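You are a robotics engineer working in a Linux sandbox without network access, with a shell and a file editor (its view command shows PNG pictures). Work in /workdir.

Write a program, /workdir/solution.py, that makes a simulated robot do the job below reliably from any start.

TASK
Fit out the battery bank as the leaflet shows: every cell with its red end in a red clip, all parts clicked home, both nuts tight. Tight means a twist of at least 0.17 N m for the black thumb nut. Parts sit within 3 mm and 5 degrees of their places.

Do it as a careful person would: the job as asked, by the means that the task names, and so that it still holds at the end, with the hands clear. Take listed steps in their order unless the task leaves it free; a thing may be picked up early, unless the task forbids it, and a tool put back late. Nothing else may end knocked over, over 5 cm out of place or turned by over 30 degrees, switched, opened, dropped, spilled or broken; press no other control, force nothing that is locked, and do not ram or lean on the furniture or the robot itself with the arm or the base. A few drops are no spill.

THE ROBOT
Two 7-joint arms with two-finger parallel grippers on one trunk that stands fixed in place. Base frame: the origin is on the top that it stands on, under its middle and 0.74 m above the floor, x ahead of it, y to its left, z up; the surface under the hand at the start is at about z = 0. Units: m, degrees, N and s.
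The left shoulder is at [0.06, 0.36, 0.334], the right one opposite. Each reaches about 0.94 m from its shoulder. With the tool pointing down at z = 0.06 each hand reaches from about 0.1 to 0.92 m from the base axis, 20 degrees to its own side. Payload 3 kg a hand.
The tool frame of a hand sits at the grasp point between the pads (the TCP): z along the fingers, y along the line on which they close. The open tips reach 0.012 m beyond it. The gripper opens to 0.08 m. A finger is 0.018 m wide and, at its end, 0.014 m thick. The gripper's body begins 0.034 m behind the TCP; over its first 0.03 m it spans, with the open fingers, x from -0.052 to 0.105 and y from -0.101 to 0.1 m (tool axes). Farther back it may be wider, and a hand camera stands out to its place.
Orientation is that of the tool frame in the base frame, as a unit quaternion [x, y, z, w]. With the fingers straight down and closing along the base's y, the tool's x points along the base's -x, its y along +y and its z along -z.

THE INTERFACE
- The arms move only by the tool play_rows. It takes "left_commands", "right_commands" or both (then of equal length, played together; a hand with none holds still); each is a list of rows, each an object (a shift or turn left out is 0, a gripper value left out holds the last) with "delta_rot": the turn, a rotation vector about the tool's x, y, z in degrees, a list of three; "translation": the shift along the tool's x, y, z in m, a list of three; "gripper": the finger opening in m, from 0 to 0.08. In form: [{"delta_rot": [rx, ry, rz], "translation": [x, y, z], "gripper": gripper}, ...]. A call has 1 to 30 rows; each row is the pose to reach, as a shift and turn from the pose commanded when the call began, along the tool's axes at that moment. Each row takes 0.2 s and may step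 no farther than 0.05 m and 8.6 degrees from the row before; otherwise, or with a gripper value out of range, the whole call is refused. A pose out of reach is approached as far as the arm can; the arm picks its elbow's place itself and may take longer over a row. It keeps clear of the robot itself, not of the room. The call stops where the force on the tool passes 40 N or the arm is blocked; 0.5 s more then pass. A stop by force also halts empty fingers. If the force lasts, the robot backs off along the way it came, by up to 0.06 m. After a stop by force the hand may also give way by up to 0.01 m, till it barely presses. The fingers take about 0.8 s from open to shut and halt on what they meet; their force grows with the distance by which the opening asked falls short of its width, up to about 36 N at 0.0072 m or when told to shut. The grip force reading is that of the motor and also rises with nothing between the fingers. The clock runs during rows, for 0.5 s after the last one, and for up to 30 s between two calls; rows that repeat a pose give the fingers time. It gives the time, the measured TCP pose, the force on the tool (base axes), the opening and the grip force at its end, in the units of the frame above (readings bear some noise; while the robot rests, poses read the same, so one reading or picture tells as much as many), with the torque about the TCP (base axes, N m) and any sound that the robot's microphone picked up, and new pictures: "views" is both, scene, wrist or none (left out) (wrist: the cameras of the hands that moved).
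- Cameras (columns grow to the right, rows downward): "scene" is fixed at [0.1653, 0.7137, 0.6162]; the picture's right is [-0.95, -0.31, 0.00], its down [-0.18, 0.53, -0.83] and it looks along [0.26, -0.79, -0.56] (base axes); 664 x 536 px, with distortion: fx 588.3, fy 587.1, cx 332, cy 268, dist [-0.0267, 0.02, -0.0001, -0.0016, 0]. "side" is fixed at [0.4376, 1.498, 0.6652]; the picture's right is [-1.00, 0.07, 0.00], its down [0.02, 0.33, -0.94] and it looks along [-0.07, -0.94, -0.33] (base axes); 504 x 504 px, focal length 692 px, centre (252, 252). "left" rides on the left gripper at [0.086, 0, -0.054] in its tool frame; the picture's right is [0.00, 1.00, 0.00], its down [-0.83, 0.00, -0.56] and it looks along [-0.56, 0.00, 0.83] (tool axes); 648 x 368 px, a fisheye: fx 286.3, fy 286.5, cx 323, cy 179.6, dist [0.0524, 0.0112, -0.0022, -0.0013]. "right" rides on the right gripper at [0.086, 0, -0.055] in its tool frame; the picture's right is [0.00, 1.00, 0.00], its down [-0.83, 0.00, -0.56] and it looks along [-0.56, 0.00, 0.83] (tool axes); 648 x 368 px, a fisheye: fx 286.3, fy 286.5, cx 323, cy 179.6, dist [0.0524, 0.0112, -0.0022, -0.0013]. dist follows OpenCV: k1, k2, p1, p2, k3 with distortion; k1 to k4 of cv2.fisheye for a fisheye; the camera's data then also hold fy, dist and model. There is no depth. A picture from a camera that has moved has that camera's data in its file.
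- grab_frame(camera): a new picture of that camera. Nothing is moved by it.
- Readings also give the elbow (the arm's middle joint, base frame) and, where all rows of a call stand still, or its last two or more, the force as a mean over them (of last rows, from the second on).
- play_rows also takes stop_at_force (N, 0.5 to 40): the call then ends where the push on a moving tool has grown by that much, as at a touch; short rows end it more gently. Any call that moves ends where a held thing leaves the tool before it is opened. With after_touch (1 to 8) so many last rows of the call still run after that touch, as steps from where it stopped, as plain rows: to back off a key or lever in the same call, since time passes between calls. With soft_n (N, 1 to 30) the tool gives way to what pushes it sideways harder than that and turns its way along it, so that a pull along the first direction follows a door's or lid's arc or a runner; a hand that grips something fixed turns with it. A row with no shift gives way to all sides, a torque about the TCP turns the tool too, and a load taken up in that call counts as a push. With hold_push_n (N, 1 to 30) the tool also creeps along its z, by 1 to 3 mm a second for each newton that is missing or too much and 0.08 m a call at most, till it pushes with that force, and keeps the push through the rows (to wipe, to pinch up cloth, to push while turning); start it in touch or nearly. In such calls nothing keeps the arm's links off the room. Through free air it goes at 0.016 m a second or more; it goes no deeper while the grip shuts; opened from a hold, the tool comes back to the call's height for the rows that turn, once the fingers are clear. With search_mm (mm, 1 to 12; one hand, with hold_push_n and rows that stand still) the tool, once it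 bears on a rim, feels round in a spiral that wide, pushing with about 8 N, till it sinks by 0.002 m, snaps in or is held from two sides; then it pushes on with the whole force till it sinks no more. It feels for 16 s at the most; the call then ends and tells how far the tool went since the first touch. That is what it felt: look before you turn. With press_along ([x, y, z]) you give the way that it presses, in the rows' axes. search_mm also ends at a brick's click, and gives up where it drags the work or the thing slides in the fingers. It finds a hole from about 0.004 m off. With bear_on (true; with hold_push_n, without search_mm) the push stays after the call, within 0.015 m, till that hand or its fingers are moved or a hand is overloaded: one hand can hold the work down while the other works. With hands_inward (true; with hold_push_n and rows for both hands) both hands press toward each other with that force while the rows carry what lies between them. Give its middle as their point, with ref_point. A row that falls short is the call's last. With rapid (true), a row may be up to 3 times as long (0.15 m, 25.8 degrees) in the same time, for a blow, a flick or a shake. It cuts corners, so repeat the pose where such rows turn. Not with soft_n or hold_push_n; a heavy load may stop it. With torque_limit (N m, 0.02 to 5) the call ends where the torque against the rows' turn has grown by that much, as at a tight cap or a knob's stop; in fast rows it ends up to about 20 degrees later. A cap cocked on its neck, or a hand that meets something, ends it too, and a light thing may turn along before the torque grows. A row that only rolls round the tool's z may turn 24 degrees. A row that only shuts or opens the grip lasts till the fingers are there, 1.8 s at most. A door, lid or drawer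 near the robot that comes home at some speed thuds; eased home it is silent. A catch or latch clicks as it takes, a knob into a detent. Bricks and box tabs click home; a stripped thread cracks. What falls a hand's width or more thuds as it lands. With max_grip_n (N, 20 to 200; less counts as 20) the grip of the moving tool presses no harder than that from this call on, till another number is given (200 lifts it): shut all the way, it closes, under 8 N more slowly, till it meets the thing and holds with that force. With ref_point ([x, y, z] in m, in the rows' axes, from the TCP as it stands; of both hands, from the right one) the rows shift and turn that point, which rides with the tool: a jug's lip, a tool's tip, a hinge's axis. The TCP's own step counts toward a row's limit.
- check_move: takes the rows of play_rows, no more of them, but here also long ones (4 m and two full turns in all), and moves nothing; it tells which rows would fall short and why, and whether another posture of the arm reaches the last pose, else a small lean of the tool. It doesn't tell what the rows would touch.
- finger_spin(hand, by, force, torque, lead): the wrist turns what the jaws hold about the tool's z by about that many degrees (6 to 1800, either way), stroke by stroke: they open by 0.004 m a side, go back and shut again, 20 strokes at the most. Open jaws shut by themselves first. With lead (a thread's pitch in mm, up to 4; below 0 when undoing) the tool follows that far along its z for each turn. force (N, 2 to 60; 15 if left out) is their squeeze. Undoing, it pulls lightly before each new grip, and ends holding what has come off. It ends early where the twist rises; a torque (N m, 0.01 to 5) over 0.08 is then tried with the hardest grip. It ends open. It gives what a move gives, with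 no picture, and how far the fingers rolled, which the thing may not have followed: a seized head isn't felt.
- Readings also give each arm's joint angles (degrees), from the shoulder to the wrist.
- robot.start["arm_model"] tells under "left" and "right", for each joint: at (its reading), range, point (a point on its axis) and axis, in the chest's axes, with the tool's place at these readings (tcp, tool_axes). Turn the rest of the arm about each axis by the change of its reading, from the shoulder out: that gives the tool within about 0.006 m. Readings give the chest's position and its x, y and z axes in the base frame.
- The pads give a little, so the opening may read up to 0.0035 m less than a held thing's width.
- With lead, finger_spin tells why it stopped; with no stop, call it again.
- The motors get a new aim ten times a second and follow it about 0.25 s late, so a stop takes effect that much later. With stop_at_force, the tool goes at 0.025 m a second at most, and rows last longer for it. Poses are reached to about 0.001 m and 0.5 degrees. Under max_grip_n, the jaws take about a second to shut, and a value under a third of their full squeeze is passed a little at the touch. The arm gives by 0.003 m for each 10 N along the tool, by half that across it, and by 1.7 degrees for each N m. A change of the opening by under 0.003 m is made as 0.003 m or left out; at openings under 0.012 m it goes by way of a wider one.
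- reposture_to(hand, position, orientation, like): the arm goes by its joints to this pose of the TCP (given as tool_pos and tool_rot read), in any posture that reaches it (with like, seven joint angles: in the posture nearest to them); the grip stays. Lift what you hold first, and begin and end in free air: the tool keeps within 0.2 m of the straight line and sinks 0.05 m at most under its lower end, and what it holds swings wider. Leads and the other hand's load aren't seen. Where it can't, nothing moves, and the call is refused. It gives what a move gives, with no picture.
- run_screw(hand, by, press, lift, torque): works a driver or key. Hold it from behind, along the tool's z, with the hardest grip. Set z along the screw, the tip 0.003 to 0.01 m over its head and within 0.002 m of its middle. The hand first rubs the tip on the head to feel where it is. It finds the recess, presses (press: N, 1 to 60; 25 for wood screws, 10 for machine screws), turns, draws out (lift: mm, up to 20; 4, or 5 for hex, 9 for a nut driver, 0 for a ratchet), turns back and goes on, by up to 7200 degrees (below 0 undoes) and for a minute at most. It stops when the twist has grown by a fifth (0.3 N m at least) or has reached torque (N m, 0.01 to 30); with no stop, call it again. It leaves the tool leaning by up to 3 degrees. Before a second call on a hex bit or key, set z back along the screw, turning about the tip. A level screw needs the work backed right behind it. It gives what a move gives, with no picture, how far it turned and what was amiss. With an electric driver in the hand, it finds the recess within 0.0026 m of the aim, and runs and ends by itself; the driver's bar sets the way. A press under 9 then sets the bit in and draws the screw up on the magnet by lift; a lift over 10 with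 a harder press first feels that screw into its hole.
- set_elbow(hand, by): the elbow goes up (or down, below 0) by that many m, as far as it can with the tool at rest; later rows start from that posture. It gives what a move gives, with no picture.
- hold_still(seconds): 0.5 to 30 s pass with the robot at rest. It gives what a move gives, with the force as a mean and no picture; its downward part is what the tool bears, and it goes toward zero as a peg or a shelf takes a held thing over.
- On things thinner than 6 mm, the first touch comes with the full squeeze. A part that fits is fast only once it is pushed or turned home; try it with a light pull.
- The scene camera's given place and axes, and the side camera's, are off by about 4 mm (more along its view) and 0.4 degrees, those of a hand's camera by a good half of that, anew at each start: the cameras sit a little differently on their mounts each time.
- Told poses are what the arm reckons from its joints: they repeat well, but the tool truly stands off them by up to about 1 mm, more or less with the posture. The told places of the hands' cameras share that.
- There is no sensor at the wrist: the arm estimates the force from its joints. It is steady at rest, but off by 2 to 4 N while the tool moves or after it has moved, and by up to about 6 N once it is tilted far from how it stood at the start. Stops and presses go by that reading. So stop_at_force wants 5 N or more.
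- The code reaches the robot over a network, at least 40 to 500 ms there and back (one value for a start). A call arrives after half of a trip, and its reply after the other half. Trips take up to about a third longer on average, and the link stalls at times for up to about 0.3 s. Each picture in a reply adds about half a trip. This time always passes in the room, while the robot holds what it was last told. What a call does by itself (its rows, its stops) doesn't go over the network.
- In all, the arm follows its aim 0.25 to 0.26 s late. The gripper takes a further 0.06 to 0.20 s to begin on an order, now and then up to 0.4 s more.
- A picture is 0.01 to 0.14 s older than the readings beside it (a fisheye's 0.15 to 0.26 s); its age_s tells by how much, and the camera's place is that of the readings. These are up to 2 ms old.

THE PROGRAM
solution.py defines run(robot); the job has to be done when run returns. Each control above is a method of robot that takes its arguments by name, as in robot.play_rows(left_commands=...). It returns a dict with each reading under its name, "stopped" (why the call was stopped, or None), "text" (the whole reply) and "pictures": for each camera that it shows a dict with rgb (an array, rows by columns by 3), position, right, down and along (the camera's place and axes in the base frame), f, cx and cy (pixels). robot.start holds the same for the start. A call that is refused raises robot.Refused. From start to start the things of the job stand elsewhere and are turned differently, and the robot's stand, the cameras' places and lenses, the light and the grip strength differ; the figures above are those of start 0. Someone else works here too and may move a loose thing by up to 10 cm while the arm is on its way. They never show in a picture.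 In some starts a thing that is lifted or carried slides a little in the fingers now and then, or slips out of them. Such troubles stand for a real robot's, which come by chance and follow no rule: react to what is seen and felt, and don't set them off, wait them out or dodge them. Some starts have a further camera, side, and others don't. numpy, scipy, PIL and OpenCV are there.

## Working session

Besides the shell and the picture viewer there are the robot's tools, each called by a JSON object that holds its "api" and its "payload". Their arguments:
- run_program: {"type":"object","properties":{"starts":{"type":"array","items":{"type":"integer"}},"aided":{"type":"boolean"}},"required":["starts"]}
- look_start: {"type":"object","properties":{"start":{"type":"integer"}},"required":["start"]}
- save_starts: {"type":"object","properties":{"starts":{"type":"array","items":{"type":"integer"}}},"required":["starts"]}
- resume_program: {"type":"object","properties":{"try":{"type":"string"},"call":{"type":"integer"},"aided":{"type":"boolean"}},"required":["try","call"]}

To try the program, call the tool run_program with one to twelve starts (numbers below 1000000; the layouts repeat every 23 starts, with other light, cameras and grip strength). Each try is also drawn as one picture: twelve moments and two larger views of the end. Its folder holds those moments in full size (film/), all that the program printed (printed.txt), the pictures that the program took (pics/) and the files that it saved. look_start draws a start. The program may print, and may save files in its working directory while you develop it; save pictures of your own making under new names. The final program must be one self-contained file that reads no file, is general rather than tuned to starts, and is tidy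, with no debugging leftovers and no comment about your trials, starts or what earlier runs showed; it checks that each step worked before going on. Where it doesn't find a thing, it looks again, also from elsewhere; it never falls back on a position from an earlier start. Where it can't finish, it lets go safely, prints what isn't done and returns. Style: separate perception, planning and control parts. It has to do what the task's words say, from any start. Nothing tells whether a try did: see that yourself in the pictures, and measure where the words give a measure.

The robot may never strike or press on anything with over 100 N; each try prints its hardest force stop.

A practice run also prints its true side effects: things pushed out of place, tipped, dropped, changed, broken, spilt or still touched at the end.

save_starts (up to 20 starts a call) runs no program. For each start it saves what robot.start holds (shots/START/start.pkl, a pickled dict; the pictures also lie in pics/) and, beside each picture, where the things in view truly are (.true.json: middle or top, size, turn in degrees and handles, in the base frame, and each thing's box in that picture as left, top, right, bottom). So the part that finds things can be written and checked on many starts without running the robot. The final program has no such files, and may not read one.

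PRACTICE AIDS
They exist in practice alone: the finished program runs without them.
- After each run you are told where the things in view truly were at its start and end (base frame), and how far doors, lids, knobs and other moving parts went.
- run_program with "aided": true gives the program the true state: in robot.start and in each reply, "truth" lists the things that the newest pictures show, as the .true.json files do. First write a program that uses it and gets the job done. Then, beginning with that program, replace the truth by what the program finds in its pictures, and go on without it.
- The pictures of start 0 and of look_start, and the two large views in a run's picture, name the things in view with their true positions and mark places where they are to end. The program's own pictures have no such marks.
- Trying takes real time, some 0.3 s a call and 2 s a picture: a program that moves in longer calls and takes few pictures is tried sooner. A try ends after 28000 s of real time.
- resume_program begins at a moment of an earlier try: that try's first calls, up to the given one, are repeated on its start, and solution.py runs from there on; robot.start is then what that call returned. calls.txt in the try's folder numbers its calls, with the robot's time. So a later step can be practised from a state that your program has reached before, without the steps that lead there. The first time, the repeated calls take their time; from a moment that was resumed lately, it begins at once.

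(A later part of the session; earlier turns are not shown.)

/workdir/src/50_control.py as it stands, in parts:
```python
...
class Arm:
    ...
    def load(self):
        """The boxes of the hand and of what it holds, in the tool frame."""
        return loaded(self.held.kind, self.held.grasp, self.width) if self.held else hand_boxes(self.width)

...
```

```bash
cd /workdir; cat src/48_plans.py src/49_viewpoints.py src/50_control.py src/52_crew.py
```

```text
# ======================================================================================
# Planning: from where a part is to its place
# ======================================================================================

HANDS = ("left", "right")
OTHER = {"left": "right", "right": "left"}


class Hold:
    """One hand's grasp on a part at one spot, and the straight way that the hand comes and goes by."""

    def __init__(self, hand, grasp, width, cost=0.0, tool=None, opening=None, ways=(), seats=False):
        self.hand, self.grasp, self.width, self.cost = hand, grasp, width, cost
        self.tool, self.opening, self.ways, self.seats = tool, opening, ways, seats
        self.way = self.path = None

    @property
    def hover(self):
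        return moved(self.tool, self.way)

    def family(self):
        """Holds of one family are so alike that the arm reaches all of them or none."""
        return self.tool is not None and (self.hand, self.seats, bearing_of(self.tool))


class Planner:
    """Chooses grasps and postures that bring one part to its place, by way of the other hand if need be."""

    HOVER = 0.05
    SEAT_HOVER = 0.04
    PASS_OPENING = 0.011

    def __init__(self, models, boxes, joints, kind, place):
        self.models, self.joints, self.kind, self.place = models, joints, kind, place
        self.alone = {hand: Space(models[hand], boxes) for hand in HANDS}
        self.spaces = {hand: self.alone[hand].beside(models[OTHER[hand]], READY, hand_boxes(FULL_OPENING))
                       for hand in HANDS}
        self.grasps = Grasps.of(kind)
        self.unreached = set()

    def widest(self, tools, widths, spares, room):
        """For each tool frame: the first of the openings beyond the part's width that has room, else 0."""
        openings = np.zeros(len(tools))
        for spare in spares:
            todo = np.flatnonzero((openings == 0) & (widths + spares[-1] <= FULL_OPENING))
            wide = np.minimum(widths[todo] + spare, FULL_OPENING)
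            fits = self.spaces["right"].hand_room(tools[todo], hand_boxes(wide), 0.003, False) > room
            openings[todo[fits]] = wide[fits]
        return openings

    def picks(self, pose):
        """The holds on a part that lies at this pose, best first."""
        tools = pose @ self.grasps.frames
        keep = (lean_of(tools) < 66) & (np.abs(tools[:, 2, 1]) < 0.6)
        keep[keep] = floor_gaps(placed(hand_boxes(self.grasps.widths[keep]), tools[keep])) > 0.0008
        grasps, tools = self.grasps[keep], tools[keep]
        openings = self.widest(tools, grasps.widths, (0.016, 0.010, 0.0065, 0.004), 0.0006)
        costs = (grasps.costs + (lean_of(tools) / 35) ** 2 + 4 * np.abs(tools[:, 2, 1])
                 + 60 * (0.016 - openings + grasps.widths))
        return [Hold(hand, grasps.frames[k], grasps.widths[k], costs[k], tools[k], openings[k],
                     (EZ * self.HOVER, unit(EZ * 0.5 - tools[k, :3, 2]) * self.HOVER))
                for k in np.argsort(costs) if openings[k] for hand in HANDS]

    def seatings(self, grasps, twins):
        """The ways to put the part in its place with these grasps: grasp number, tool, opening and cost."""
        tools = (self.place @ twins)[:, None] @ grasps.frames
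        slant = np.abs(tools[..., 2, 1])
        off_middle = np.linalg.norm((tools[..., :3, 3] + 0.006 * tools[..., :3, 2] - self.place[:3, 3])[..., :2], axis=-1)
        allowed = ((lean_of(tools) < (4 if self.kind is NUT else 38)) & (off_middle < 0.016)
                   & (slant < (0.2 if len(twins) > 1 or self.kind is not CELL else 0.01)) & (slant < slant.min(0) + 0.02))
        index = np.nonzero(allowed)[1]
        grasps, tools = grasps[index], tools[allowed]
        openings = self.widest(tools, grasps.widths, (0.010, 0.006, 0.0025), 0.0002)
        costs = (grasps.costs + (lean_of(tools) / 18) ** 2 + 100 * off_middle[allowed]
                 + 30 * (0.010 - openings + grasps.widths))
        return [(index[k], tools[k], openings[k], costs[k]) for k in np.argsort(costs) if openings[k]]

    def seat(self, hand, grasp, width, tool, opening, cost):
        return Hold(hand, grasp, width, cost, tool, opening, (EZ * self.SEAT_HOVER,), seats=True)

    def seat_holds(self):
        return [self.seat(hand, self.grasps.frames[k], self.grasps.widths[k], *rest)
                for k, *rest in self.seatings(self.grasps, self.kind.twins[:1]) for hand in HANDS]

    def posture_costs(self, hand, postures, room):
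        """What speaks against each posture: a long way, joints near their ends, a straight elbow, little room."""
        return (0.25 * effort(self.joints[hand], postures) + 0.15 * effort(READY, postures)
                + 0.12 * np.maximum(16 - self.models[hand].spare(postures), 0)
                + 0.04 * np.maximum(70 - postures[:, 3], 0) + 40 * np.maximum(0.03 - room, 0))

    def straight_path(self, space, hold, load):
        """The cost and the postures of coming to a hold by one of its ways, or None."""
        model = space.model
        postures = model.postures(hold.tool, 1.5, 5)
        postures = postures[postures[:, 3] > 40]
        if not len(postures):
            return None
        postures = postures[np.argsort(self.posture_costs(hold.hand, postures, 1))]
        postures = postures[np.unique(np.geomspace(1, len(postures), 40).round().astype(int)) - 1]
        room = space.link_room(postures, load)
        costs = self.posture_costs(hold.hand, postures, room)
        order = [k for k in np.argsort(costs) if room[k] > 0.002]
        for way in hold.ways if order else ():
            tools = np.array([moved(hold.tool, way * share) for share in np.linspace(0, 1, 5)])
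            if space.hand_room(tools, load).min() < 0:
                continue
            for k in order[:7:3]:
                path = model.follow(postures[k], tools)
                if path is not None and path[:, 3].min() > 36 and space.link_room(path, load).min() > 0:
                    return costs[k], way, path[::-1]
        return None

    def reaches(self, hold):
        """Whether the arm can come to a hold on the bench; the hold then has its path."""
        if hold.tool is None or hold.path is not None:
            return True
        if hold.family in self.unreached:
            return False
        space, load = self.spaces[hold.hand], hand_boxes(hold.opening)
        found = self.straight_path(space, hold, load)
        if found and self.kind is NUT and hold.seats:
            rolls = np.tile(found[2][-1], (17, 1))
            rolls[:, 6] = np.linspace(*space.model.limits[6], 17)
            found = found if space.room(rolls, load).min() > 0 else None
        if not found:
            self.unreached.add(hold.family)
            return False
        hold.cost += 0.4 * found[0]
        hold.way, hold.path = found[1:]
        return True

    def passable(self, giver, frames, widths):
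        """For each of the grasps: the clearance of the two hands while it takes the part from the giver."""
        back = inv(giver.grasp)
        coming = placed(swept(hand_boxes(np.minimum(widths + self.PASS_OPENING, FULL_OPENING)), self.HOVER), back @ frames)
        room = least_gaps(coming, hand_boxes(giver.width), 0.006)
        fit = room > 0
        leaving = swept(hand_boxes(min(giver.width + self.PASS_OPENING, FULL_OPENING)), self.HOVER)
        room[fit] = np.minimum(room[fit], least_gaps(placed(hand_boxes(widths[fit]), back @ frames[fit]), leaving, 0.006))
        return room

    def meeting(self, giver, taker):
        """Where two hands pass the part: the giver's and the taker's hold there, with their paths."""
        first, second = (giver, taker) if giver.hand == "left" else (taker, giver)
        a, b = first.grasp[:3, 2], second.grasp[:3, 2]
        if a @ b > 0.9:
            return None
        own = aimed(self.kind.middle, a + b + 1e-3 * first.grasp[:3, 0], b - a)
        found = []
        for height, ahead, side, roll, yaw, lean in MEETING_SPOTS:
            pose = (shift(ahead, side, height) @ turn(EZ, yaw) @ turn(EX, lean) @ turn(EY, 180 + roll) @ inv(own))
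            holds = [Hold(h.hand, h.grasp, h.width, tool=pose @ h.grasp, opening=min(h.width + self.PASS_OPENING, FULL_OPENING),
                          ways=(-(pose @ h.grasp)[:3, 2] * self.HOVER,)) for h in (giver, taker)]
            if any(self.alone[h.hand].hand_room(h.tool[None], loaded(self.kind, h.grasp, h.opening))[0] < 0.025 for h in holds):
                continue
            paths = [self.straight_path(self.spaces[giver.hand], holds[0], hand_boxes(holds[0].opening))]
            if paths[0]:
                space = self.alone[taker.hand].beside(self.models[giver.hand], paths[0][2][-1], np.zeros((0, 5, 3)))
                paths.append(self.straight_path(space, holds[1], hand_boxes(holds[1].opening)))
            if all(paths):
                for hold, (_, hold.way, hold.path) in zip(holds, paths):
                    hold.cost = paths[0][0] + paths[1][0]
                found.append(holds)
                if len(found) == 3:
                    break
        return min(found, key=lambda holds: holds[0].cost, default=None)

    def direct(self, starts):
        """The best two holds by which the hand that has the part puts it in its place."""
        grasps = Grasps([s.grasp for s in starts], [s.width for s in starts], [s.cost for s in starts])
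        found = {}
        for k, *rest in self.seatings(grasps, self.kind.twins):
            start = starts[k]
            seat = self.seat(start.hand, start.grasp, start.width, *rest)
            if found and (len(found) > 7 or rest[-1] > min(cost for cost, _ in found.values()) - 0.3):
                break
            if (start.family, seat.family) not in found and self.reaches(start) and self.reaches(seat):
                found[start.family, seat.family] = seat.cost + start.cost - grasps.costs[k], [start, seat]
        return min(found.values(), key=lambda c: c[0], default=(0, None))[1]

    def passed_on(self, giver):
        """The best seat hold that can take the part from this hold, with the cost of doing so."""
        seats = [s for s in self.seat_holds if s.hand != giver.hand and s.family not in self.unreached]
        frames = (self.kind.twins[:, None] @ np.reshape([s.grasp for s in seats], (-1, 4, 4))).reshape(-1, 4, 4)
        seats = seats * len(self.kind.twins)
        room = self.passable(giver, frames, np.array([s.width for s in seats]))
        costs = np.array([s.cost for s in seats]) + 250 * (0.006 - room)
        for k in np.argsort(costs):
            if room[k] > 0.001 and self.reaches(seats[k]):
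                seat = copy.copy(seats[k])
                seat.grasp = frames[k]
                return costs[k], seat
        return None

    def chains(self, starts, middles):
        """Chains with one pass from hand to hand, or with two over one of the middle grasps; best first."""
        found, tried = [], 0
        for start in starts:
            if tried > 40 or (found and start.cost > min(found, key=lambda c: c[0])[0] - 1.5):
                break
            inserter = start.hand if middles else OTHER[start.hand]
            if not any(s.hand == inserter and self.reaches(s) for s in self.seat_holds) or not self.reaches(start):
                continue
            tried += 1
            routes = [(start.cost, [start])]
            if middles:
                room = self.passable(start, middles.frames, middles.widths)
                costs = middles.costs + 250 * (0.006 - room)
                best = {bearing_of(middles.frames[k]): k for k in np.argsort(-costs) if room[k] > 0.001}
                routes = [(start.cost + costs[k], [start, Hold(OTHER[start.hand], middles.frames[k], middles.widths[k])])
                          for k in sorted(best.values(), key=costs.__getitem__)[:14]]
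            for cost, holds in routes:
                last = self.passed_on(holds[-1])
                if last:
                    found.append((cost + last[0], holds + [last[1]]))
            if middles and len(found) > 3:
                break
        return [holds for _, holds in sorted(found, key=lambda c: c[0])]

    def plan(self, starts):
        """The holds from one of these on to the part's place, and the first meeting of the hands, if any."""
        holds = self.direct(starts) if starts else None
        if holds:
            return holds, None
        for middles in (None, self.grasps[self.grasps.costs < 1.3]):
            for holds in self.chains(starts, middles)[:8]:
                meeting = self.meeting(holds[0], holds[1])
                if meeting:
                    return holds, meeting
        return None, None


# Spots for passing a part, nearest first: height, x and y (m), then roll, yaw and lean (degrees).
MEETING_SPOTS = sorted(itertools.product((0.19, 0.24, 0.3), (0.38, 0.45), (0.0, -0.1, 0.1), (0, -35, 35, 70, -70), (0, -25, 25), (0, -20, 20)),
                       key=lambda s: 12 * s[0] + 4 * abs(s[1] - 0.38) + 6 * abs(s[2]) + (abs(s[3]) + 2 * abs(s[4]) + 2 * abs(s[5])) / 80)[:150]


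# ======================================================================================
# Planning: where to look from
# ======================================================================================

def in_sight(target, eyes, boxes, balls, width=0.012):
    """Whether a target is in free sight of each eye, past boxes and balls."""
    shares = np.geomspace(0.12, 0.9, 12)[:, None]
    points = target + (eyes[:, None] - target) * shares
    free = (point_gaps(points, boxes).min(2) > width * shares[:, 0]).all(1)
    if len(balls):
        free &= (np.linalg.norm(points[:, :, None] - balls[:, :3], axis=-1) - balls[:, 3]).min((1, 2)) > width
    return free


def viewpoint(space, mount, load, joints, target, distance, rise, earlier, random):
    """A posture from which a hand camera sees the target, unlike the earlier cameras; with its cost.

    distance (m) and rise (degrees) tell how far off and how high above the target the camera should be.
    """
    count = 500
    bearing = random.uniform(0, 2 * np.pi, count)
    rises = np.radians(np.clip(rise + random.normal(size=count) * 11, 28, 89))
    toward = np.c_[np.cos(bearing) * np.cos(rises), np.sin(bearing) * np.cos(rises), np.sin(rises)]
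    stretch = np.exp(np.abs(random.normal(size=count)) * 0.4)
    eyes = target + toward * (distance * stretch)[:, None]
    askew = random.uniform(-1, 1, (count, 2)) * [11, 24]
    across = unit(np.cross(random.normal(size=(count, 3)), toward))
    cameras = np.tile(np.eye(4), (count, 1, 1))
    cameras[:, :3, :3] = (np.stack([across, np.cross(across, toward), -toward], 2)
                          @ Rotation.from_euler("xy", askew - [3, 0], degrees=True).as_matrix())
    cameras[:, :3, 3] = eyes
    tools = cameras @ inv(mount)
    costs = 5 * np.log(stretch) + ((np.degrees(rises) - rise) / 16) ** 2 + (lean_of(tools) / 60) ** 2
    for camera in earlier:
        apart = np.degrees(np.arccos(np.clip(toward @ unit(camera[:3, 3] - target), -1, 1)))
        rolled = np.degrees(np.arccos(np.clip(cameras[:, :3, 0] @ camera[:3, 0], -1, 1)))
        costs += 5 * np.maximum(1 - apart / (1.5 * (90 - rise) + 5), 0) + np.maximum(1 - rolled / 90, 0)
    usable = (space.hand_room(tools, load) > 0.022) & in_sight(target, eyes, space.boxes, space.balls)
    found = []
    for k in [k for k in np.argsort(costs) if usable[k]]:
        postures = space.model.postures(tools[k], 4, 8)
        postures = postures[postures[:, 3] > 42]
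        trouble = 0.45 * effort(joints, postures) + 0.15 * effort(READY, postures)
        found += [(costs[k] + trouble[i], postures[i], k) for i in np.argsort(trouble)[:7:3]]
        if len(found) > 150:
            break
    for cost, posture, k in sorted(found, key=lambda f: f[0]):
        own = np.c_[space.model.forward(posture)[1][0], space.model.RADIUS][ArmModel.LINK < 6]
        if space.link_room(posture, load)[0] > 0.02 and in_sight(target, eyes[k:k + 1], space.boxes, own)[0]:
            return cost, posture
    return np.inf, None
# ======================================================================================
# Control: one arm
# ======================================================================================

class Trouble(Exception):
    """A step did not go as it should."""


def as_list(values):
    return [float(v) for v in values]


class Arm:
    """One arm with its hand and camera. Poses are in the frame that both arms share."""

    def __init__(self, robot, hand):
        self.robot, self.hand = robot, hand
        self.model = ArmModel(robot.start, hand)
        self.offset, self.correction = np.zeros(3), np.eye(4)
        self.held = None
        self.read(robot.start)
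        self.aim = self.told
        self.mount = inv(self.told) @ View(robot.start["pictures"][hand]).told

    def read(self, reply):
        hand = self.hand
        self.told = frame(reply[hand + "_tool_pos"], Rotation.from_quat(reply[hand + "_tool_rot"]).as_matrix())
        self.joints = np.array(reply[hand + "_joint angles"])
        self.width, self.force = reply[hand + "_width"], np.array(reply[hand + "_ft_force"])
        self.torque = np.array(reply[hand + "_wrist_torque"])
        self.stopped, self.heard = reply.get("stopped"), str(reply.get("heard", ""))

    @property
    def pose(self):
        return moved(self.told, self.offset)

    @property
    def load(self):
        """The boxes of the hand and of what it holds, in the tool frame."""
        return loaded(self.held.kind, self.held.grasp, self.width) if self.held else hand_boxes(self.width)

    def hop(self, joints):
        """Goes to a posture by the joints; tells whether the robot took the order."""
        aim = moved(self.model.tool(joints), -self.offset)
        try:
            self.read(self.robot.reposture_to(hand=self.hand, position=as_list(aim[:3, 3]), like=as_list(joints),
                                              orientation=as_list(Rotation.from_matrix(aim[:3, :3]).as_quat())))
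        except self.robot.Refused:
            return False
        self.aim = self.told if self.stopped else aim
        return True

    def play(self, rows, **options):
        reply = self.robot.play_rows(**{self.hand + "_commands": rows}, **options)
        self.read(reply)
        return reply

    def line(self, *legs, opening=None, rest=0, **options):
        """Moves the tool along straight legs, each a pose and a speed (m/s), then rests for so many rows."""
        rows, back, last = [], inv(self.aim), np.zeros(6)
        for tool, speed in legs:
            step = untwist(back @ moved(tool, -self.offset))
            count = int(max(np.linalg.norm((step - last)[:3]) / (0.2 * speed), np.linalg.norm((step - last)[3:]) / 0.1) + 0.95)
            rows += list(np.linspace(last, step, max(count, 1) + 1)[1:])
            last = step
        rows = [{"translation": as_list(row[:3]), "delta_rot": as_list(np.degrees(row[3:]))} for row in rows + [last] * rest]
        if opening is not None:
            rows[0]["gripper"] = float(opening)
        if len(rows) > 30:
            middle = self.aim @ twist(np.r_[rows[29]["translation"], np.radians(rows[29]["delta_rot"])])
            self.play(rows[:30], **options)
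            self.aim = self.told if self.stopped else middle
            return self.stopped or self.line(legs[-1], rest=rest, **options)
        self.play(rows, **options)
        self.aim = self.told if self.stopped or "hold_push_n" in options else self.aim @ twist(last)
        return self.stopped

    def grip(self, opening):
        self.play([{"gripper": float(opening)}])
        if self.stopped:
            self.aim = self.told

    def look(self):
        picture = self.robot.grab_frame(camera=self.hand)["pictures"][self.hand]
        view = View(picture, self.correction)
        view.pose = moved(view.pose, self.offset)
        view.hand = self.hand
        return view


# ======================================================================================
# Control: both arms on the bench
# ======================================================================================

class Crew:
    """Moves the two arms, one at a time, clear of each other and of the boxes that obstacles() gives."""

    def __init__(self, robot, obstacles):
        self.arms = {hand: Arm(robot, hand) for hand in HANDS}
        self.obstacles = obstacles
        self.random = np.random.default_rng(1)

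    def other(self, arm):
        return self.arms[OTHER[arm.hand]]

    def space(self, arm, other_joints=None):
        other = self.other(arm)
        return Space(arm.model, self.obstacles()).beside(
            other.model, other.joints if other_joints is None else other_joints, other.load)

    def travel(self, arm, goal, load=None):
        """Takes an arm through free air to a posture."""
        load = arm.load if load is None else load
        space = self.space(arm)
        for attempt in range(8):
            router = Router(space, load, arm.joints, goal, attempt)
            hops = router.route(straight=attempt < 3)
            if hops is None and attempt > 0:
                break
            for hop in hops or ():
                if not router.clear(arm.joints, hop) or not arm.hop(hop):
                    break
                if arm.stopped:
                    raise Trouble(f"the {arm.hand} arm was stopped on its way: {arm.stopped}")
                if hop is hops[-1]:
                    return
        raise Trouble(f"the {arm.hand} arm has no way to where it is needed")

    def park(self, arm):
        if np.abs(arm.joints - READY)[:6].max() > 3:
            self.travel(arm, np.r_[READY[:6], np.clip(arm.joints[6], -45, 45)])

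    def look_at(self, target, distance, rise, earlier=(), hands=HANDS):
        """Takes a picture of a spot from a new side, with whichever hand gets there best."""
        options = []
        for hand in hands:
            arm = self.arms[hand]
            cost, posture = viewpoint(self.space(arm, READY), arm.mount, arm.load, arm.joints, target, distance, rise,
                                      [view.pose for view in earlier], self.random)
            if posture is not None:
                options.append((cost + 0.45 * effort(self.other(arm).joints[:6].tolist() + [0], READY), posture, arm))
        if not options:
            return None
        _, posture, arm = min(options, key=lambda option: option[0])
        self.park(self.other(arm))
        self.travel(arm, posture)
        return self.look(arm)

    def look(self, arm):
        """A picture from where the hand is, with what is known to stand in its way."""
        view = arm.look()
        view.joints = {hand: (a.joints, a.width, a.pose) for hand, a in self.arms.items()}
        return view
```

```bash
cd /workdir; cat dev/head.py dev/xb.sh dev/ld.py dev/e2.py dev/feas.py dev/x.py; cat dev/truth.py
```

```text
import numpy as np, cv2, itertools, pickle, time
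from scipy.ndimage import gaussian_filter1d
from scipy.optimize import least_squares
from scipy.spatial import KDTree
from scipy.spatial.transform import Rotation
import functools
import copy
#!/bin/bash
cd /workdir; cat dev/head.py src/[1-8]*.py $1 > solution.py
import glob,sys
sys.path.insert(0,'/workdir/dev')
exec(open('/workdir/dev/head.py').read())
for _f in sorted(glob.glob('/workdir/src/[1-8]*.py')): exec(compile(open(_f).read(),_f,'exec'))
from off import board as true_board, start as load_start
from truth import things
from mont import mont
from pk import load as loadpic, bgr
np.set_printoptions(precision=4,suppress=True,linewidth=200)
def data(i):
    return pickle.load(open(sorted(glob.glob(f'/workdir/runs/*_start{i}/data.pkl'))[-1],'rb'))
def raw_views(i):
    d=data(i); out=[]
    for v in d['views']:
        V=View(v['picture']); V.hand=v['hand']; V.tag=v['tag']; V.joints=v['joints']; out.append(V)
    return d,out
def cal_views(i):
    d,vs=raw_views(i); board,hands=pickle.load(open(f'/workdir/dev/cal/{i}.pkl','rb'))
    for V in vs: V.pose=moved(V.told@hands[V.hand][0],hands[V.hand][1])
    return d,vs,board
KINDS={k.name:k for k,_ in STEPS}; KINDS.update({'battery cell':CELL,'cell cover':COVER,'black thumb nut':NUT})
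_M={h:ArmModel(load_start(0),h) for h in HANDS}
def dress(V,B,leaf=None):
    boxes=BOARD.boxes(B); tones=[GREY]*len(boxes)
    f=FITTINGS.boxes(B); boxes+=f; tones+=[WOODEN]*len(f)
    f=[box_mm(B,*z) for z in KEEP_OUT]+POLE+foot_boxes(_M['left'])+foot_boxes(_M['right'])
    if leaf is not None: f+=surroundings(B,leaf)[-1:]
    balls=[]
    for h,(q,w,T) in V.joints.items():
        f+=list(placed(hand_boxes(w+0),T[None])[0]); balls.append(np.c_[_M[h].forward(q)[1][0],ArmModel.RADIUS][:-2 if h==V.hand else None])
    V.boxes=np.array(boxes+f); V.tones=np.array(tones+[MOTLEY]*len(f)); V.balls=np.concatenate(balls); V.cache={}
    return V
def true_centre(kind,pose):
    lo=np.min([s.low for s in kind.shape.solids],0); hi=np.max([s.high for s in kind.shape.solids],0)
    return apply(pose,(lo+hi)/2)

def bench_boxes(b,l): return BOARD.boxes(b)+FITTINGS.boxes(b)+surroundings(b,l)
def dress2(V,bench):
    boxes,tones=bench.scenery(); f=[]; balls=[]
    for h,(q,w,T) in V.joints.items():
        f+=list(placed(hand_boxes(w+0),T[None])[0]); balls.append(np.c_[_M[h].forward(q)[1][0],ArmModel.RADIUS][:-2 if h==V.hand else None])
    V.boxes=np.array(boxes+f); V.tones=np.array(tones+[GREY]*len(f)); V.balls=np.concatenate(balls); V.cache={}
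    return V
def make_bench(i,B):
    bench=Bench(B,POLE+foot_boxes(_M['left'])+foot_boxes(_M['right'])); bench.leaflet=pickle.load(open(f'/workdir/dev/cal/l{i}.pkl','rb')); return bench
def run(robot):
    s=robot.start
    c=[t['centre'] for t in s['truth'] if t['name']=='battery cell' and t['tilt']==4 and t['centre'][2]>0.017]
    xs=[x[0] for x in c]; bx=0.3427 if min(abs(x-0.378) for x in xs)<0.003 else 0.2927
    b=shift(bx,c[0][1]-0.245+0.0521); truth={}
    def obstacles(): return bench_boxes(b,b@shift(0.235,-0.03))+bench_boxes(b,b@shift(0.235,-0.10))[-1:]+[box_mm(b,(-300,400),(-600,300),(0,36))]
    crew=Crew(robot,obstacles); out=[]
    g=robot.grab_frame
    def grab(camera):
        r=g(camera=camera)
        for t in r['truth']: truth[(t['name'],tuple(t['centre']))]=t
        return r
    robot.grab_frame=grab
    for t in s['truth']: truth[(t['name'],tuple(t['centre']))]=t
    def keep(tag,v):
        if v is None: print('no view',tag); return
        out.append(dict(tag=tag,hand=v.hand,picture=v.picture,joints=v.joints)); return v
    for h,a in crew.arms.items(): a.hop(np.array([0,-40,0,125,0,126,0.]) if 0 else READY)
    for h,a in crew.arms.items():
        a.hop(np.array([(18 if h=='left' else 18),-33,0,126,0,121,10.])); keep('high',crew.look(a)); print(a.pose[:3,3],out[-1]['picture']['position'],out[-1]['picture']['along']); 
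    for h in HANDS:
        vs=[]
        for d,r in((0.26,75),(0.17,62),(0.17,62),(0.17,62)):
            v=keep('calib',crew.look_at(apply(b,(0,0,0.045)),d,r,vs,(h,)))
            if v: vs.append(v)
    for p in((-170,150),(170,130),(-190,-150),(160,-180),(-120,-440),(170,-440)):
        keep('survey',crew.look_at(apply(b,np.r_[p,40]*MM),0.27,78))
    print('t',robot.hold_still(seconds=0.5)['time'])
    todo=[t for t in truth.values() if not(t['name']=='battery cell' and t['centre'][2]>0.017 and t['tilt']==4)]
    for t in sorted(todo,key=lambda t:t['centre'][1]):
        vs=[]; n=1 if t['name'] in('battery cell','cell cover','black thumb nut') else 3
        for k in range(n):
            try: v=keep(t['name'],crew.look_at(np.array(t['centre'])*[1,1,0]+[0,0,0.045],0.13,55,vs))
            except Trouble as e: print(e); continue
            if v: vs.append(v)
    print('t',robot.hold_still(seconds=0.5)['time'],len(out))
    pickle.dump(dict(views=out,truth=list(truth.values()),board=b),open('data.pkl','wb'))
from ld import *
def world(i):
    B=pickle.load(open(f'cal/{i}.pkl','rb'))[0]; bench=make_bench(i,B); P=pickle.load(open(f'cal/p{i}.pkl','rb'))
    for n,T in P.items(): bench.loose.append(Thing(KINDS[n],T))
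    S=pickle.load(open(f'cal/s{i}.pkl','rb'))
    for t in data(i)['truth']:
        k=KINDS[t['name']]; c=np.array(t['centre']); a=np.radians(t['yaw']); d=np.array([np.cos(a),np.sin(a),0])
        if k is COVER: bench.loose.append(Thing(k,aimed(c*[1,1,0],EZ,d)))
        if k is CELL:
            m=[T for n,T,cr in S if n=='cell' and np.linalg.norm(T[:3,3]-c)<0.012]
            if m and m[0][:3,1]@d>0: d=-d
            bench.loose.append(Thing(k,aimed(c,EZ,-d+(0 if not m or abs(m[0][2,1])<0.1 else EZ*m[0][2,1]))))
    for n,T,cr in S:
        if n=='nut' and cr>0.5: bench.loose.append(Thing(NUT,frame(apply(T,NUT.middle)*[1,1,0])))
    return bench
def study(i):
    bench=world(i); out=[]
    for kind,pl in STEPS:
        place=bench.board@shift(*np.array(pl)*MM); mine=[l for l in bench.loose if l.kind is kind]
        t0=time.time(); res='NONE'; l=None
        for l in mine:
            P=Planner(_M,bench.obstacles(l),{h:READY for h in HANDS},kind,place)
            pk=P.picks(l.pose); holds,meet=P.plan(pk)
            if holds: res=''.join(h.hand[0] for h in (holds if meet else holds[:1]))+'%d/%d'%(lean_of(holds[0].tool),lean_of(holds[-1].tool)); break
            else: res='XXX(p%d,%d s%d @%s)'%(len(pk),sum(P.reaches(h) for h in pk[:400]),sum(P.reaches(h) for h in P.seat_holds[:200]),(l.spot[:2]*1000).round().astype(int))
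        bench.loose=[x for x in bench.loose if x is not l]; bench.seated.append(Thing(kind,place))
        out.append('%s:%s%s'%(kind.name[:2]+kind.name.split()[-1][:1],res,'[%.0f]'%(time.time()-t0) if time.time()-t0>5 else ''))
    print(i,' '.join(o[4:] if o[:3]=='cec' else o for o in out),flush=True)
from ld import _M
if __name__=='__main__':
    for i in map(int,sys.argv[1:]): study(i)

np.set_printoptions(precision=4,suppress=True,linewidth=200)
class X:
    def __init__(s,robot,hand):
        s.r=robot; s.h=hand; s.m=ArmModel(robot.start,hand) if 'arm_model' in robot.start else ArmModel(START0,hand); s.read(robot.start); s.cmd=s.pose.copy()
    def read(s,r):
        s.last=r; h=s.h
        s.pose=frame(r[h+'_tool_pos'],Rotation.from_quat(r[h+'_tool_rot']).as_matrix()); s.q=np.array(r[h+'_joint angles']); s.w=r[h+'_width']; s.f=np.array(r[h+'_ft_force'])
    def say(s,tag):
        r=s.last; h=s.h
        extra={k:v for k,v in r.items() if not k.startswith(('left_','right_','chest')) and k not in('text','pictures','truth','time','stopped')}
        print(tag,'t',r['time'],'p',(s.pose[:3,3]*1000).round(1),'f',s.f,'w',s.w,'g',r[h+'_gripper_force'],'stop',r['stopped'],extra or '')
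    def play(s,rows,**k):
        s.read(s.r.play_rows(**{s.h+'_commands':rows},**k))
    def line(s,T,g=None,step=0.03,extra=0,**k):
        d=untwist(inv(s.cmd)@T); n=int(max(1,np.ceil(np.linalg.norm(d[:3])/step),np.ceil(np.degrees(np.linalg.norm(d[3:]))/8)))
        rows=[dict(translation=[float(x) for x in d[:3]*min(1,i/n)],delta_rot=[float(x) for x in np.degrees(d[3:])*min(1,i/n)],**({} if g is None else {'gripper':g})) for i in range(1,n+1+extra)]
        s.play(rows,**k)
        s.cmd=s.pose.copy() if s.last['stopped'] or 'hold_push_n' in k else T.copy()
    def grip(s,g,**k): s.play([dict(gripper=g)],**k)
    def best(s,T):
        c=s.m.postures(T,1.5,5); 
        if not len(c): return None
        return c[np.argmin(np.abs(c-s.q).sum(1)+2*np.abs(c[:,2])-3*np.minimum(s.m.spare(c),30))]
    def joint(s,q):
        T=s.m.tool(q)
        s.read(s.r.reposture_to(hand=s.h,position=[float(x) for x in T[:3,3]],orientation=[float(x) for x in Rotation.from_matrix(T[:3,:3]).as_quat()],like=[float(x) for x in q])); s.cmd=T
    def shot(s,name,cam=None):
        r=s.r.grab_frame(camera=cam or s.h); r['pose']=s.pose; pickle.dump(r,open(name+'.pkl','wb')); return r
def down(p,yaw=0,pitch=0): return frame(p)@turn(EZ,yaw)@turn(EY,180+pitch)
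B=np.array([0.3427,0.0521,0])
def Bp(x,y,z): return B+np.array([x,y,z])*MM
START0={'arm_model': {'left': {'range': [[-164.0, 164.0], [-99.0, 99.0], [-164.0, 164.0], [6.0, 174.0], [-164.0, 164.0], [-33.0, 179.0], [-209.0, 119.0]], 'point': [[0.06, 0.36, 0.0], [0.06, 0.36, 0.0], [0.0981, 0.349, 0.3135], [0.1746, 0.32, 0.3032], [0.5162, 0.1895, 0.1598], [0.5162, 0.1895, 0.1598], [0.5983, 0.1578, 0.0528]]}, 'right': {'range': [[-164.0, 164.0], [-99.0, 99.0], [-164.0, 164.0], [6.0, 174.0], [-164.0, 164.0], [-33.0, 179.0], [-209.0, 119.0]], 'point': [[0.06, -0.36, 0.0], [0.06, -0.36, 0.0], [0.0684, -0.3593, 0.3159], [0.15, -0.3474, 0.3137], [0.5211, -0.2932, 0.1969], [0.5211, -0.2932, 0.1969], [0.608, -0.2804, 0.0898]]}}, 'chest position': [-0.0001, -0.0001, 0.3338]}
import json,glob
def things(i):
    out={}
    L=[]
    for f in sorted(glob.glob(f'/workdir/shots/{i}/pics/*.true.json')):
        for t in json.load(open(f))['things']:
            key=(t['name'],tuple(t.get('centre',t.get('top',[]))))
            if key not in out: out[key]=t
    return list(out.values())
if __name__=='__main__':
    for i in range(23):
        print('---',i)
        for t in sorted(things(i),key=lambda t:t['name']):
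            print('  ',t['name'][:14],t.get('centre'),t['yaw'],t['tilt'],{k:v for k,v in t.items() if k not in('name','centre','yaw','tilt','size','box','foot_top_z')} or '', end=';')
        print()
```

View /workdir/start0/pics/000_scene.png

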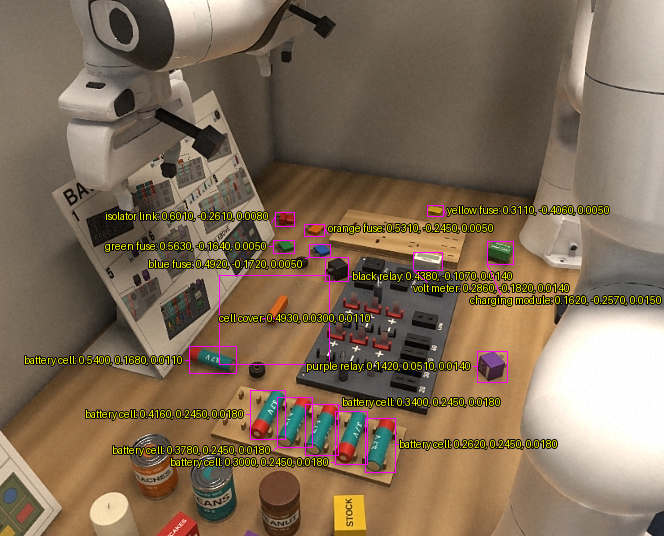

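```bash
cd /workdir; ls runs; ls runs/015* ; cat runs/015*/printed.txt | head -20; cat dev/vis.py dev/mont.py dev/off.py; python3 -c "
import json;d=json.load(open('shots/0/pics/'+sorted(__import__('os').listdir('shots/0/pics'))[-1]));print(str(d)[:1500])"
```

```text
003_start10
004_start0
005_start0
006_start0
007_start0
008_start0
009_start0
010_start0
010_start1
010_start2
010_start3
010_start4
010_start5
011_start0
011_start3
012_start0
012_start10
012_start17
012_start9
013_start1
013_start11
013_start12
013_start13
013_start14
013_start2
013_start3
013_start4
013_start5
013_start6
013_start7
013_start8
014_start15
014_start16
014_start18
014_start19
014_start20
014_start21
014_start22
015_start6
calls.txt
film
film.png
pics
printed.txt
solution.py
0.05 0.014 0.0137 [-0.2 -0.1  0. ]
0.05 0.013 0.0127 [-0.9 -0.4  0. ]
0.05 0.012 0.0121 [-0.8 -0.4  1.7]
0.05 0.011 0.0121 [-1.  -0.3  3.2]
0.05 0.01 0.0121 [-1.6  0.   5.9]
0.05 0.009 0.0121 [-3.4  0.1  8.6]
0.0 0.014 0.0138 [ 0.2  0.5 -0.7]
0.0 0.013 0.0128 [ 0.2  0.4 -0.8]
0.0 0.012 0.0123 [0.2 0.3 0.6]
0.0 0.011 0.0123 [-0.4  0.5  2.2]
0.0 0.01 0.0123 [-1.4  0.6  4.7]
0.0 0.009 0.0123 [-2.4  0.8  7.6]
def overlay(view,items,centre=None,size=120,scale=4,gain=None):
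    """items: list of (shape,pose)"""
    if centre is None: centre=view.project(apply(items[0][1],items[0][0].corners.mean(0)))
    x0,y0=np.round(centre-size/2).astype(int)
    im=cv2.warpAffine(view.rgb[:,:,::-1],np.array([[scale,0,-x0*scale],[0,scale,-y0*scale]],float),(size*scale,size*scale),flags=cv2.INTER_CUBIC)
    g=gain or min(3,200/max(np.percentile(im,97),1))
    im=np.ascontiguousarray(np.clip(im*g,0,255).astype(np.uint8))
    for shape,pose in items:
        i,_,px,n,o=edge_samples(view,shape,pose)
        for p,oo in zip(px,o):
            q=(p-[x0,y0])*scale
            cv2.circle(im,(int(q[0]*8),int(q[1]*8)),8,(0,255,0) if oo else (255,255,0),-1,cv2.LINE_AA,3)
    return im
import cv2, numpy as np, sys
def mont(paths, out, cols=3, scale=1.0, labels=None, crop=None):
    ims=[]
    for i,p in enumerate(paths):
        im=cv2.imread(p) if isinstance(p,str) else p
        if crop: im=im[crop[1]:crop[3],crop[0]:crop[2]]
        if scale!=1: im=cv2.resize(im,None,fx=scale,fy=scale,interpolation=cv2.INTER_CUBIC if scale>1 else cv2.INTER_AREA)
        im=im.copy()
        if labels: cv2.putText(im,str(labels[i]),(4,18),0,0.6,(0,255,255),2)
        ims.append(im)
    h=max(i.shape[0] for i in ims); w=max(i.shape[1] for i in ims)
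    rows=(len(ims)+cols-1)//cols
    M=np.zeros((rows*h,cols*w,3),np.uint8)
    for i,im in enumerate(ims):
        M[(i//cols)*h:(i//cols)*h+im.shape[0],(i%cols)*w:(i%cols)*w+im.shape[1]]=im
    cv2.imwrite(out,M)
from truth import things
import numpy as np, pickle
def board(i):
    c=[t['centre'] for t in things(i) if t['name']=='battery cell' and t['tilt']==4 and t['centre'][2]>0.017]
    y=c[0][1]-0.245+0.0521
    return np.array([0.3427-(0.05 if i in(2,10) else 0),y,0])
def start(i): return pickle.load(open(f'/workdir/shots/{i}/start.pkl','rb'))
{'time_s': 0.0, 'things': [{'name': 'cell cover', 'centre': [0.493, 0.03, 0.011], 'size': [0.212, 0.104, 0.022], 'yaw': -90.0, 'tilt': 0, 'foot_top_z': [0.0, 0.022], 'box': [160, 295, 208, 335]}, {'name': 'yellow fuse', 'centre': [0.311, -0.406, 0.005], 'size': [0.009, 0.029, 0.032], 'yaw': -95.0, 'tilt': 90, 'foot_top_z': [0.0, 0.009], 'box': [247, 248, 257, 253]}, {'name': 'green fuse', 'centre': [0.563, -0.164, 0.005], 'size': [0.009, 0.029, 0.032], 'yaw': 48.0, 'tilt': 90, 'foot_top_z': [0.0, 0.009], 'box': [152, 278, 168, 286]}, {'name': 'orange fuse', 'centre': [0.531, -0.245, 0.005], 'size': [0.009, 0.029, 0.032], 'yaw': -10.0, 'tilt': 90, 'foot_top_z': [0.0, 0.009], 'box': [167, 268, 180, 275]}, {'name': 'blue fuse', 'centre': [0.492, -0.172, 0.005], 'size': [0.009, 0.029, 0.032], 'yaw': 50.0, 'tilt': 90, 'foot_top_z': [0.0, 0.009], 'box': [180, 277, 196, 284]}, {'name': 'black relay', 'centre': [0.438, -0.107, 0.014], 'size': [0.028, 0.028, 0.036], 'yaw': 52.0, 'tilt': 90, 'foot_top_z': [0.0, 0.028], 'box': [201, 278, 217, 294]}, {'name': 'purple relay', 'centre': [0.142, 0.051, 0.014], 'size': [0.028, 0.028, 0.036], 'yaw': -137.0, 'tilt': 90, 'foot_top_z': [0.0, 0.028], 'box': [328, 302, 345, 319]}, {'name': 'volt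 meter', 'centre': [0.286, -0.182, 0.014], 'size': [0.048, 0.026, 0.028], 'yaw': 178.0, 'tilt': 0, 'foot_top_z': [0.0, 0.028], 'box': [257, 268, 276, 277]}, {'name': 'charging module', 'centre': [0.162, -0.257, 0.015], 'size': [0.04, 0.026, 0.03], 'yaw': -1
```

```bash
cd /workdir; cat dev/l1.py dev/c4.py dev/s1.py dev/sall.sh dev/p1.py dev/g2.py; grep -n "heard\|stopped" -r runs/009_start0/printed.txt | head -20; head -c 1500 runs/009_start0/calls.txt
```

```text
from ld import *
ims=[]
for i in range(23):
    d,vs,B=cal_views(i); t=time.time()
    use=[dress(v,B) for v in vs if v.tag in('high','calib','survey')]
    r=[find_leaflet(u,B,np.random.default_rng(0)) for u in (use[:10],use)]
    print(i,*[None if L is None else (untwist(inv(B)@L)[[0,1,5]]*[1000,1000,57.3]).round(1) for L in r],'%.1f'%(time.time()-t),end=' | ')
    L=r[1]; pickle.dump(L,open(f'cal/l{i}.pkl','wb'))
    if i%4==0:
        V=[v for v in use if v.tag=='survey'][3]; im=V.rgb[:,:,::-1].astype(np.uint8).copy(); h=LEAFLET_WIDTH/2*MM
        for a,b in (((0,-h,0),(0,h,0)),((0,-h,0),(0,-h,0.308)),((0,h,0),(0,h,0.308)),((0,-h,0.308),(0,h,0.308))):
            for p in V.project(apply(L@turn(EY,20),np.linspace(a,b,40))): cv2.circle(im,(int(p[0]),int(p[1])),1,(0,255,0),-1)
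        ims.append(im)
mont(ims,'../view/a.png',cols=3,scale=0.8)
import pickle,numpy as np,cv2
from mont import mont
S=pickle.load(open(__import__('sys').argv[1],'rb')); ims=[];L=[]
for k,v in sorted(S.items()):
    out=[]
    h=np.histogram2d(v[:,1],v[:,0],bins=130,range=[[-2,1.25],[-1.6,1.65]])[0]; h2=np.histogram2d(v[:,2],v[:,0]-v[:,1],bins=[60,130],range=[[-2.2,0.8],[-2.5,2.5]])[0]
    for h in(h,h2):
        im=cv2.applyColorMap((np.log1p(h)/np.log1p(h.max())*255).astype(np.uint8)[::-1].copy(),cv2.COLORMAP_INFERNO); out.append(cv2.resize(im,None,fx=2,fy=2,interpolation=0))
    im=out[0]
    for u in np.arange(-1.5,1.6,0.5): cv2.line(im,(int((u+1.6)*80),0),(int((u+1.6)*80),259),(70,70,70) if u else (0,130,0),1)
    for u in np.arange(-1.5,1.3,0.5): cv2.line(im,(0,int((1.25-u)*80)),(259,int((1.25-u)*80)),(70,70,70) if u else (0,130,0),1)
    for u in np.arange(-2,1,0.5): cv2.line(out[1],(0,int((0.8-u)*40)),(259,int((0.8-u)*40)),(70,70,70) if u else (0,130,0),1)
    ims.append(np.vstack(out)); L.append(k)
mont(ims,'/workdir/view/a.png',cols=5,labels=L)
from ld import *
import collections
tags=sys.argv[2].split(',')
for i in map(int,sys.argv[1].split(',')):
    d,vs,B=cal_views(i); t0=time.time(); bench=make_bench(i,B)
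    for v in vs:
        if v.tag in tags: bench.take_in(dress2(v,bench))
    t1=time.time(); bench.take_stock(); msg=[]; used=set(); cr=[]
    for t in d['truth']:
        k=KINDS[t['name']]; c=np.array(t['centre'])
        near=[x for x in bench.loose if np.linalg.norm((true_centre(x.kind,x.pose)-c)[:2])<0.016]
        if not near: msg.append(f"MISS {k.name} {(apply(inv(B),c)[:2]*1000).round()}")
        for x in near:
            used.add(id(x)); cr.append(x.credence)
            if x.kind is not k: msg.append(f"KIND {k.name} as {x.kind.name} {x.credence:.2f}")
    for x in bench.loose:
        if id(x) not in used and not(x.kind is NUT and x.credence>0.5): msg.append(f"EXTRA {x.kind.name} {(apply(inv(B),x.spot)*1000).round()} {x.credence:.2f}")
    print(i,f'{t1-t0:.0f}+{time.time()-t1:.0f}s nuts',sum(x.kind is NUT and x.credence>0.5 for x in bench.loose),'cr %.2f'%min(cr),'; '.join(msg),flush=True)
    pickle.dump([(x.kind.name,x.pose,x.credence) for x in bench.loose],open(f'cal/s{i}.pkl','wb'))
export OMP_NUM_THREADS=1 OPENBLAS_NUM_THREADS=1; python s1.py 0,1,2,3,4,5,6,7,8,9,10,11 $1 >/tmp/a.txt 2>&1 & python s1.py 12,13,14,15,16,17,18,19,20,21,22 $1 > /tmp/b.txt 2>&1; wait; cat /tmp/a.txt /tmp/b.txt | cut -c1-330
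from ld import *
exec(open('vis.py').read())
rng=np.random.default_rng(0); ims=[];L=[]
for i in map(int,sys.argv[1].split(',')):
    d,vs,B=cal_views(i); out={}; line=''
    for t in d['truth']:
        k=KINDS[t['name']]
        if k in(CELL,COVER,NUT) or k.name in out: continue
        c=np.array(t['centre']); use=[dress(v,B) for v in vs if v.tag==t['name']]
        if not use: continue
        t0=time.time(); r=fit_part(k,use,c+[0.003,-0.003,0],rng); p=r[0][1]; out[k.name]=p
        rival=[s for s,q in r if turned_apart(k,p,q)>15]
        e=(true_centre(k,p)-c)*1000; tilt=np.degrees(np.arccos(np.clip(p[2,2],-1,1)))
        bad=np.linalg.norm(e)>3.5 or abs(tilt-t["tilt"])>4.5
        if bad or len(sys.argv)>2: 
            line+=f"\n  {k.name} n{len(use)} e{e.round(1)} tilt {tilt:.0f}/{t['tilt']} s {r[0][0]:.0f} rival {max(rival+[0]):.0f} {time.time()-t0:.1f}s"
            for v in use: ims.append(overlay(v,[(k.shape,p)],size=100,scale=2)); L.append(f'{i} {k.name[:9]}')
        for v in use: v.cache={}
    print(i,line,flush=True); pickle.dump(out,open(f'cal/p{i}.pkl','wb'))
if ims: mont(ims[:54],f'/workdir/view/p{sys.argv[1][:1]}.png',cols=9,labels=L)
from feas import *
from ld import _M
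for i,n in [(3,'green fuse'),(9,'orange fuse'),(12,'orange fuse'),(19,'purple relay'),(8,'black relay'),(5,'green fuse'),(15,'orange fuse'),(21,'yellow fuse')]:
    bench=world(i); t=[x for x in bench.loose if x.kind.name==n][0]
    k=[j for j,(kk,_) in enumerate(STEPS) if kk is t.kind][0]
    done=[kk for kk,_ in STEPS[:k]]
    bench.loose=[x for x in bench.loose if x.kind not in done]; bench.seated=[Thing(kk,bench.board@shift(*np.array(p)*MM)) for kk,p in STEPS[:k]]
    P=Planner(_M,bench.obstacles(t),{h:READY for h in HANDS},t.kind,np.eye(4)); top=t.spot*[1,1,2]
    print(i,n,top.round(3))
    for h in HANDS:
        sp=P.spaces[h]; out=unit((top-_M[h].shoulder)*[1,1,0]); row=[]
        for lean in (0,15,30,45,60):
            ok=[];kin=0;hr=0
            for b in range(0,360,30) if lean else [0]:
                d=turn(EZ,b)[:3,:3]@out; z=-EZ*np.cos(np.radians(lean))+d*np.sin(np.radians(lean)); c=0
                for roll in range(0,360,30):
                    T=aimed(top-z*0.012+EZ*0.008*np.sin(np.radians(lean)),z,np.cross(EZ,d))@turn(EZ,roll)
                    if sp.hand_room(T[None],hand_boxes(0.0))[0]<0: continue
                    hr+=1; q=_M[h].postures(T,2,2)
                    if len(q): kin+=1; c+=sp.link_room(q,hand_boxes(0.0)).max()>0
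                if c: ok.append(f'{b}:{c}')
            row.append(f'{lean}[h{hr} k{kin}] '+','.join(ok))
        print('   ',h[0],' | '.join(row))
2:    ['fingers rolled: 27.0', 'strokes: 2', 'stopped: the twist at the wrist rose to the torque asked for'] [-0.06, 0.19, 0.11]
1 1.7 s reposture_to
2 4.9 s reposture_to
3 6.5 s play_rows
4 8.1 s play_rows
5 9.4 s play_rows
6 10.8 s play_rows
7 12.9 s play_rows
8 15.6 s play_rows
9 16.8 s play_rows
10 18.2 s play_rows
11 18.5 s grab_frame
12 20.2 s play_rows
13 20.5 s grab_frame
14 22.4 s play_rows
15 23.8 s play_rows
16 25.4 s play_rows
17 25.7 s grab_frame
18 27.8 s play_rows
19 28.1 s grab_frame
20 28.5 s grab_frame
21 28.9 s grab_frame
22 31.6 s play_rows
23 31.8 s grab_frame
24 33.4 s play_rows
25 34.9 s play_rows
26 35.2 s grab_frame
27 37.4 s play_rows
28 39.6 s play_rows
29 40.8 s play_rows
30 42.4 s play_rows
31 42.6 s grab_frame
32 44.6 s play_rows
33 44.9 s grab_frame
34 45.3 s grab_frame
35 47.6 s play_rows
36 47.9 s grab_frame
37 88.9 s finger_spin
38 139.3 s finger_spin
39 190.3 s finger_spin
40 212.4 s finger_spin
41 212.7 s grab_frame
42 214.2 s play_rows
43 216.0 s reposture_to
```

```bash
cd /workdir; grep -n "finger_spin" -B3 -A6 runs/009_start0/solution.py | tail -50; cut -c1-260 runs/009_start0/printed.txt | tail -32; cat dev/b2.py | head -30
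```

```text
555-    L=X(robot,'left'); R=X(robot,'right')
556-    def snd(a): print('   ',[l for l in a.last['text'].split('\n') if not l.startswith(('left_','right_','chest','time','left j','right j','stops so'))], a.last[a.h+'_wrist_torque'])
557-    for i in range(2):
558:        L.read(robot.finger_spin(hand='left',by=720,force=15,torque=0.25,lead=1.0)); L.cmd=L.pose.copy(); print(L.last['time'],L.pose[:3,3],L.q); snd(L)
559-        if L.last['fingers rolled']<700: break
560-    L.shot('a0')
561-    L.line(moved(L.cmd,EZ*0.08)); L.joint(L.best(down((0.4,0.35,0.25),0)))
562-    # meter stands on its pins
563-    R.joint(R.best(down((0.286,-0.182,0.12),90))); 
564-    R.line(down((0.286,-0.182,0.10),90),g=0.06,extra=2); R.shot('a1')
212.4 [0.3428 0.1459 0.068 ] [ 11.9   7.2  21.  163.1 -17.   10.1  -9.3]
    ['fingers rolled: 27.0', 'strokes: 2', 'stopped: the twist at the wrist rose to the torque asked for'] [-0.06, 0.19, 0.11]
Traceback (most recent call last):
  File "solution.py", line 563, in run
    R.joint(R.best(down((0.286,-0.182,0.12),90)));
    ~~~~~~~^^^^^^^^^^^^^^^^^^^^^^^^^^^^^^^^^^^^^^
  File "solution.py", line 547, in joint
    s.read(s.r.reposture_to(hand=s.h,position=[float(x) for x in T[:3,3]],orientation=[float(x) for x in Rotation.from_matrix(T[:3,:3]).as_quat()],like=[float(x) for x in q])); s.cmd=T
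           ~~~~~~~~~~~~~~~~^^^^^^^^^^^^^^^^^^^^^^^^^^^^^^^^^^^^^^^^^^^^^^^^^^^^^^^^^^^^^^^^^^^^^^^^^^^^^^^^^^^^^^^^^^^^^^^^^^^^^^^^^^^^^^^^^^^^^^^^^^^^^^^^^^^^^^^^^^^^^^^^^^^
Refused: it found no way there; nothing moved
from ld import *
import ld
P=[]
for i in range(23):
    d,vs=raw_views(i); B,_=pickle.load(open(f'cal/{i}.pkl','rb'))
    vs=[v for v in vs if v.tag in('calib','high')]
    P.append((vs,B,{v.hand:inv(v.joints[v.hand][2])@v.told for v in vs},d['board']))
    for v in vs: v.picture=None
def total(show=False):
    c=0;X=[];F=[]
    for vs,B,m,tb in P:
        B2,hands,n=calibrate(vs,B,m); f=calibrate.fit; c+=f.cost
        X.append([np.r_[untwist(h[0]),h[1]]*1000 for h in hands.values()]); k=len(f.x); F.append(f.fun[-k-12:-k]*0.15)
        if show: pickle.dump((B2,hands),open(f'cal/{len(X)-1}.pkl','wb'))
    X=np.array(X).reshape(-1,9); F=np.array(F).reshape(-1,6)
    print('cost %.0f'%c,X.mean(0).round(2),X.std(0).round(2),'pad',F.mean(0).round(2),F.std(0).round(2),flush=True)
exec(sys.argv[1])
```

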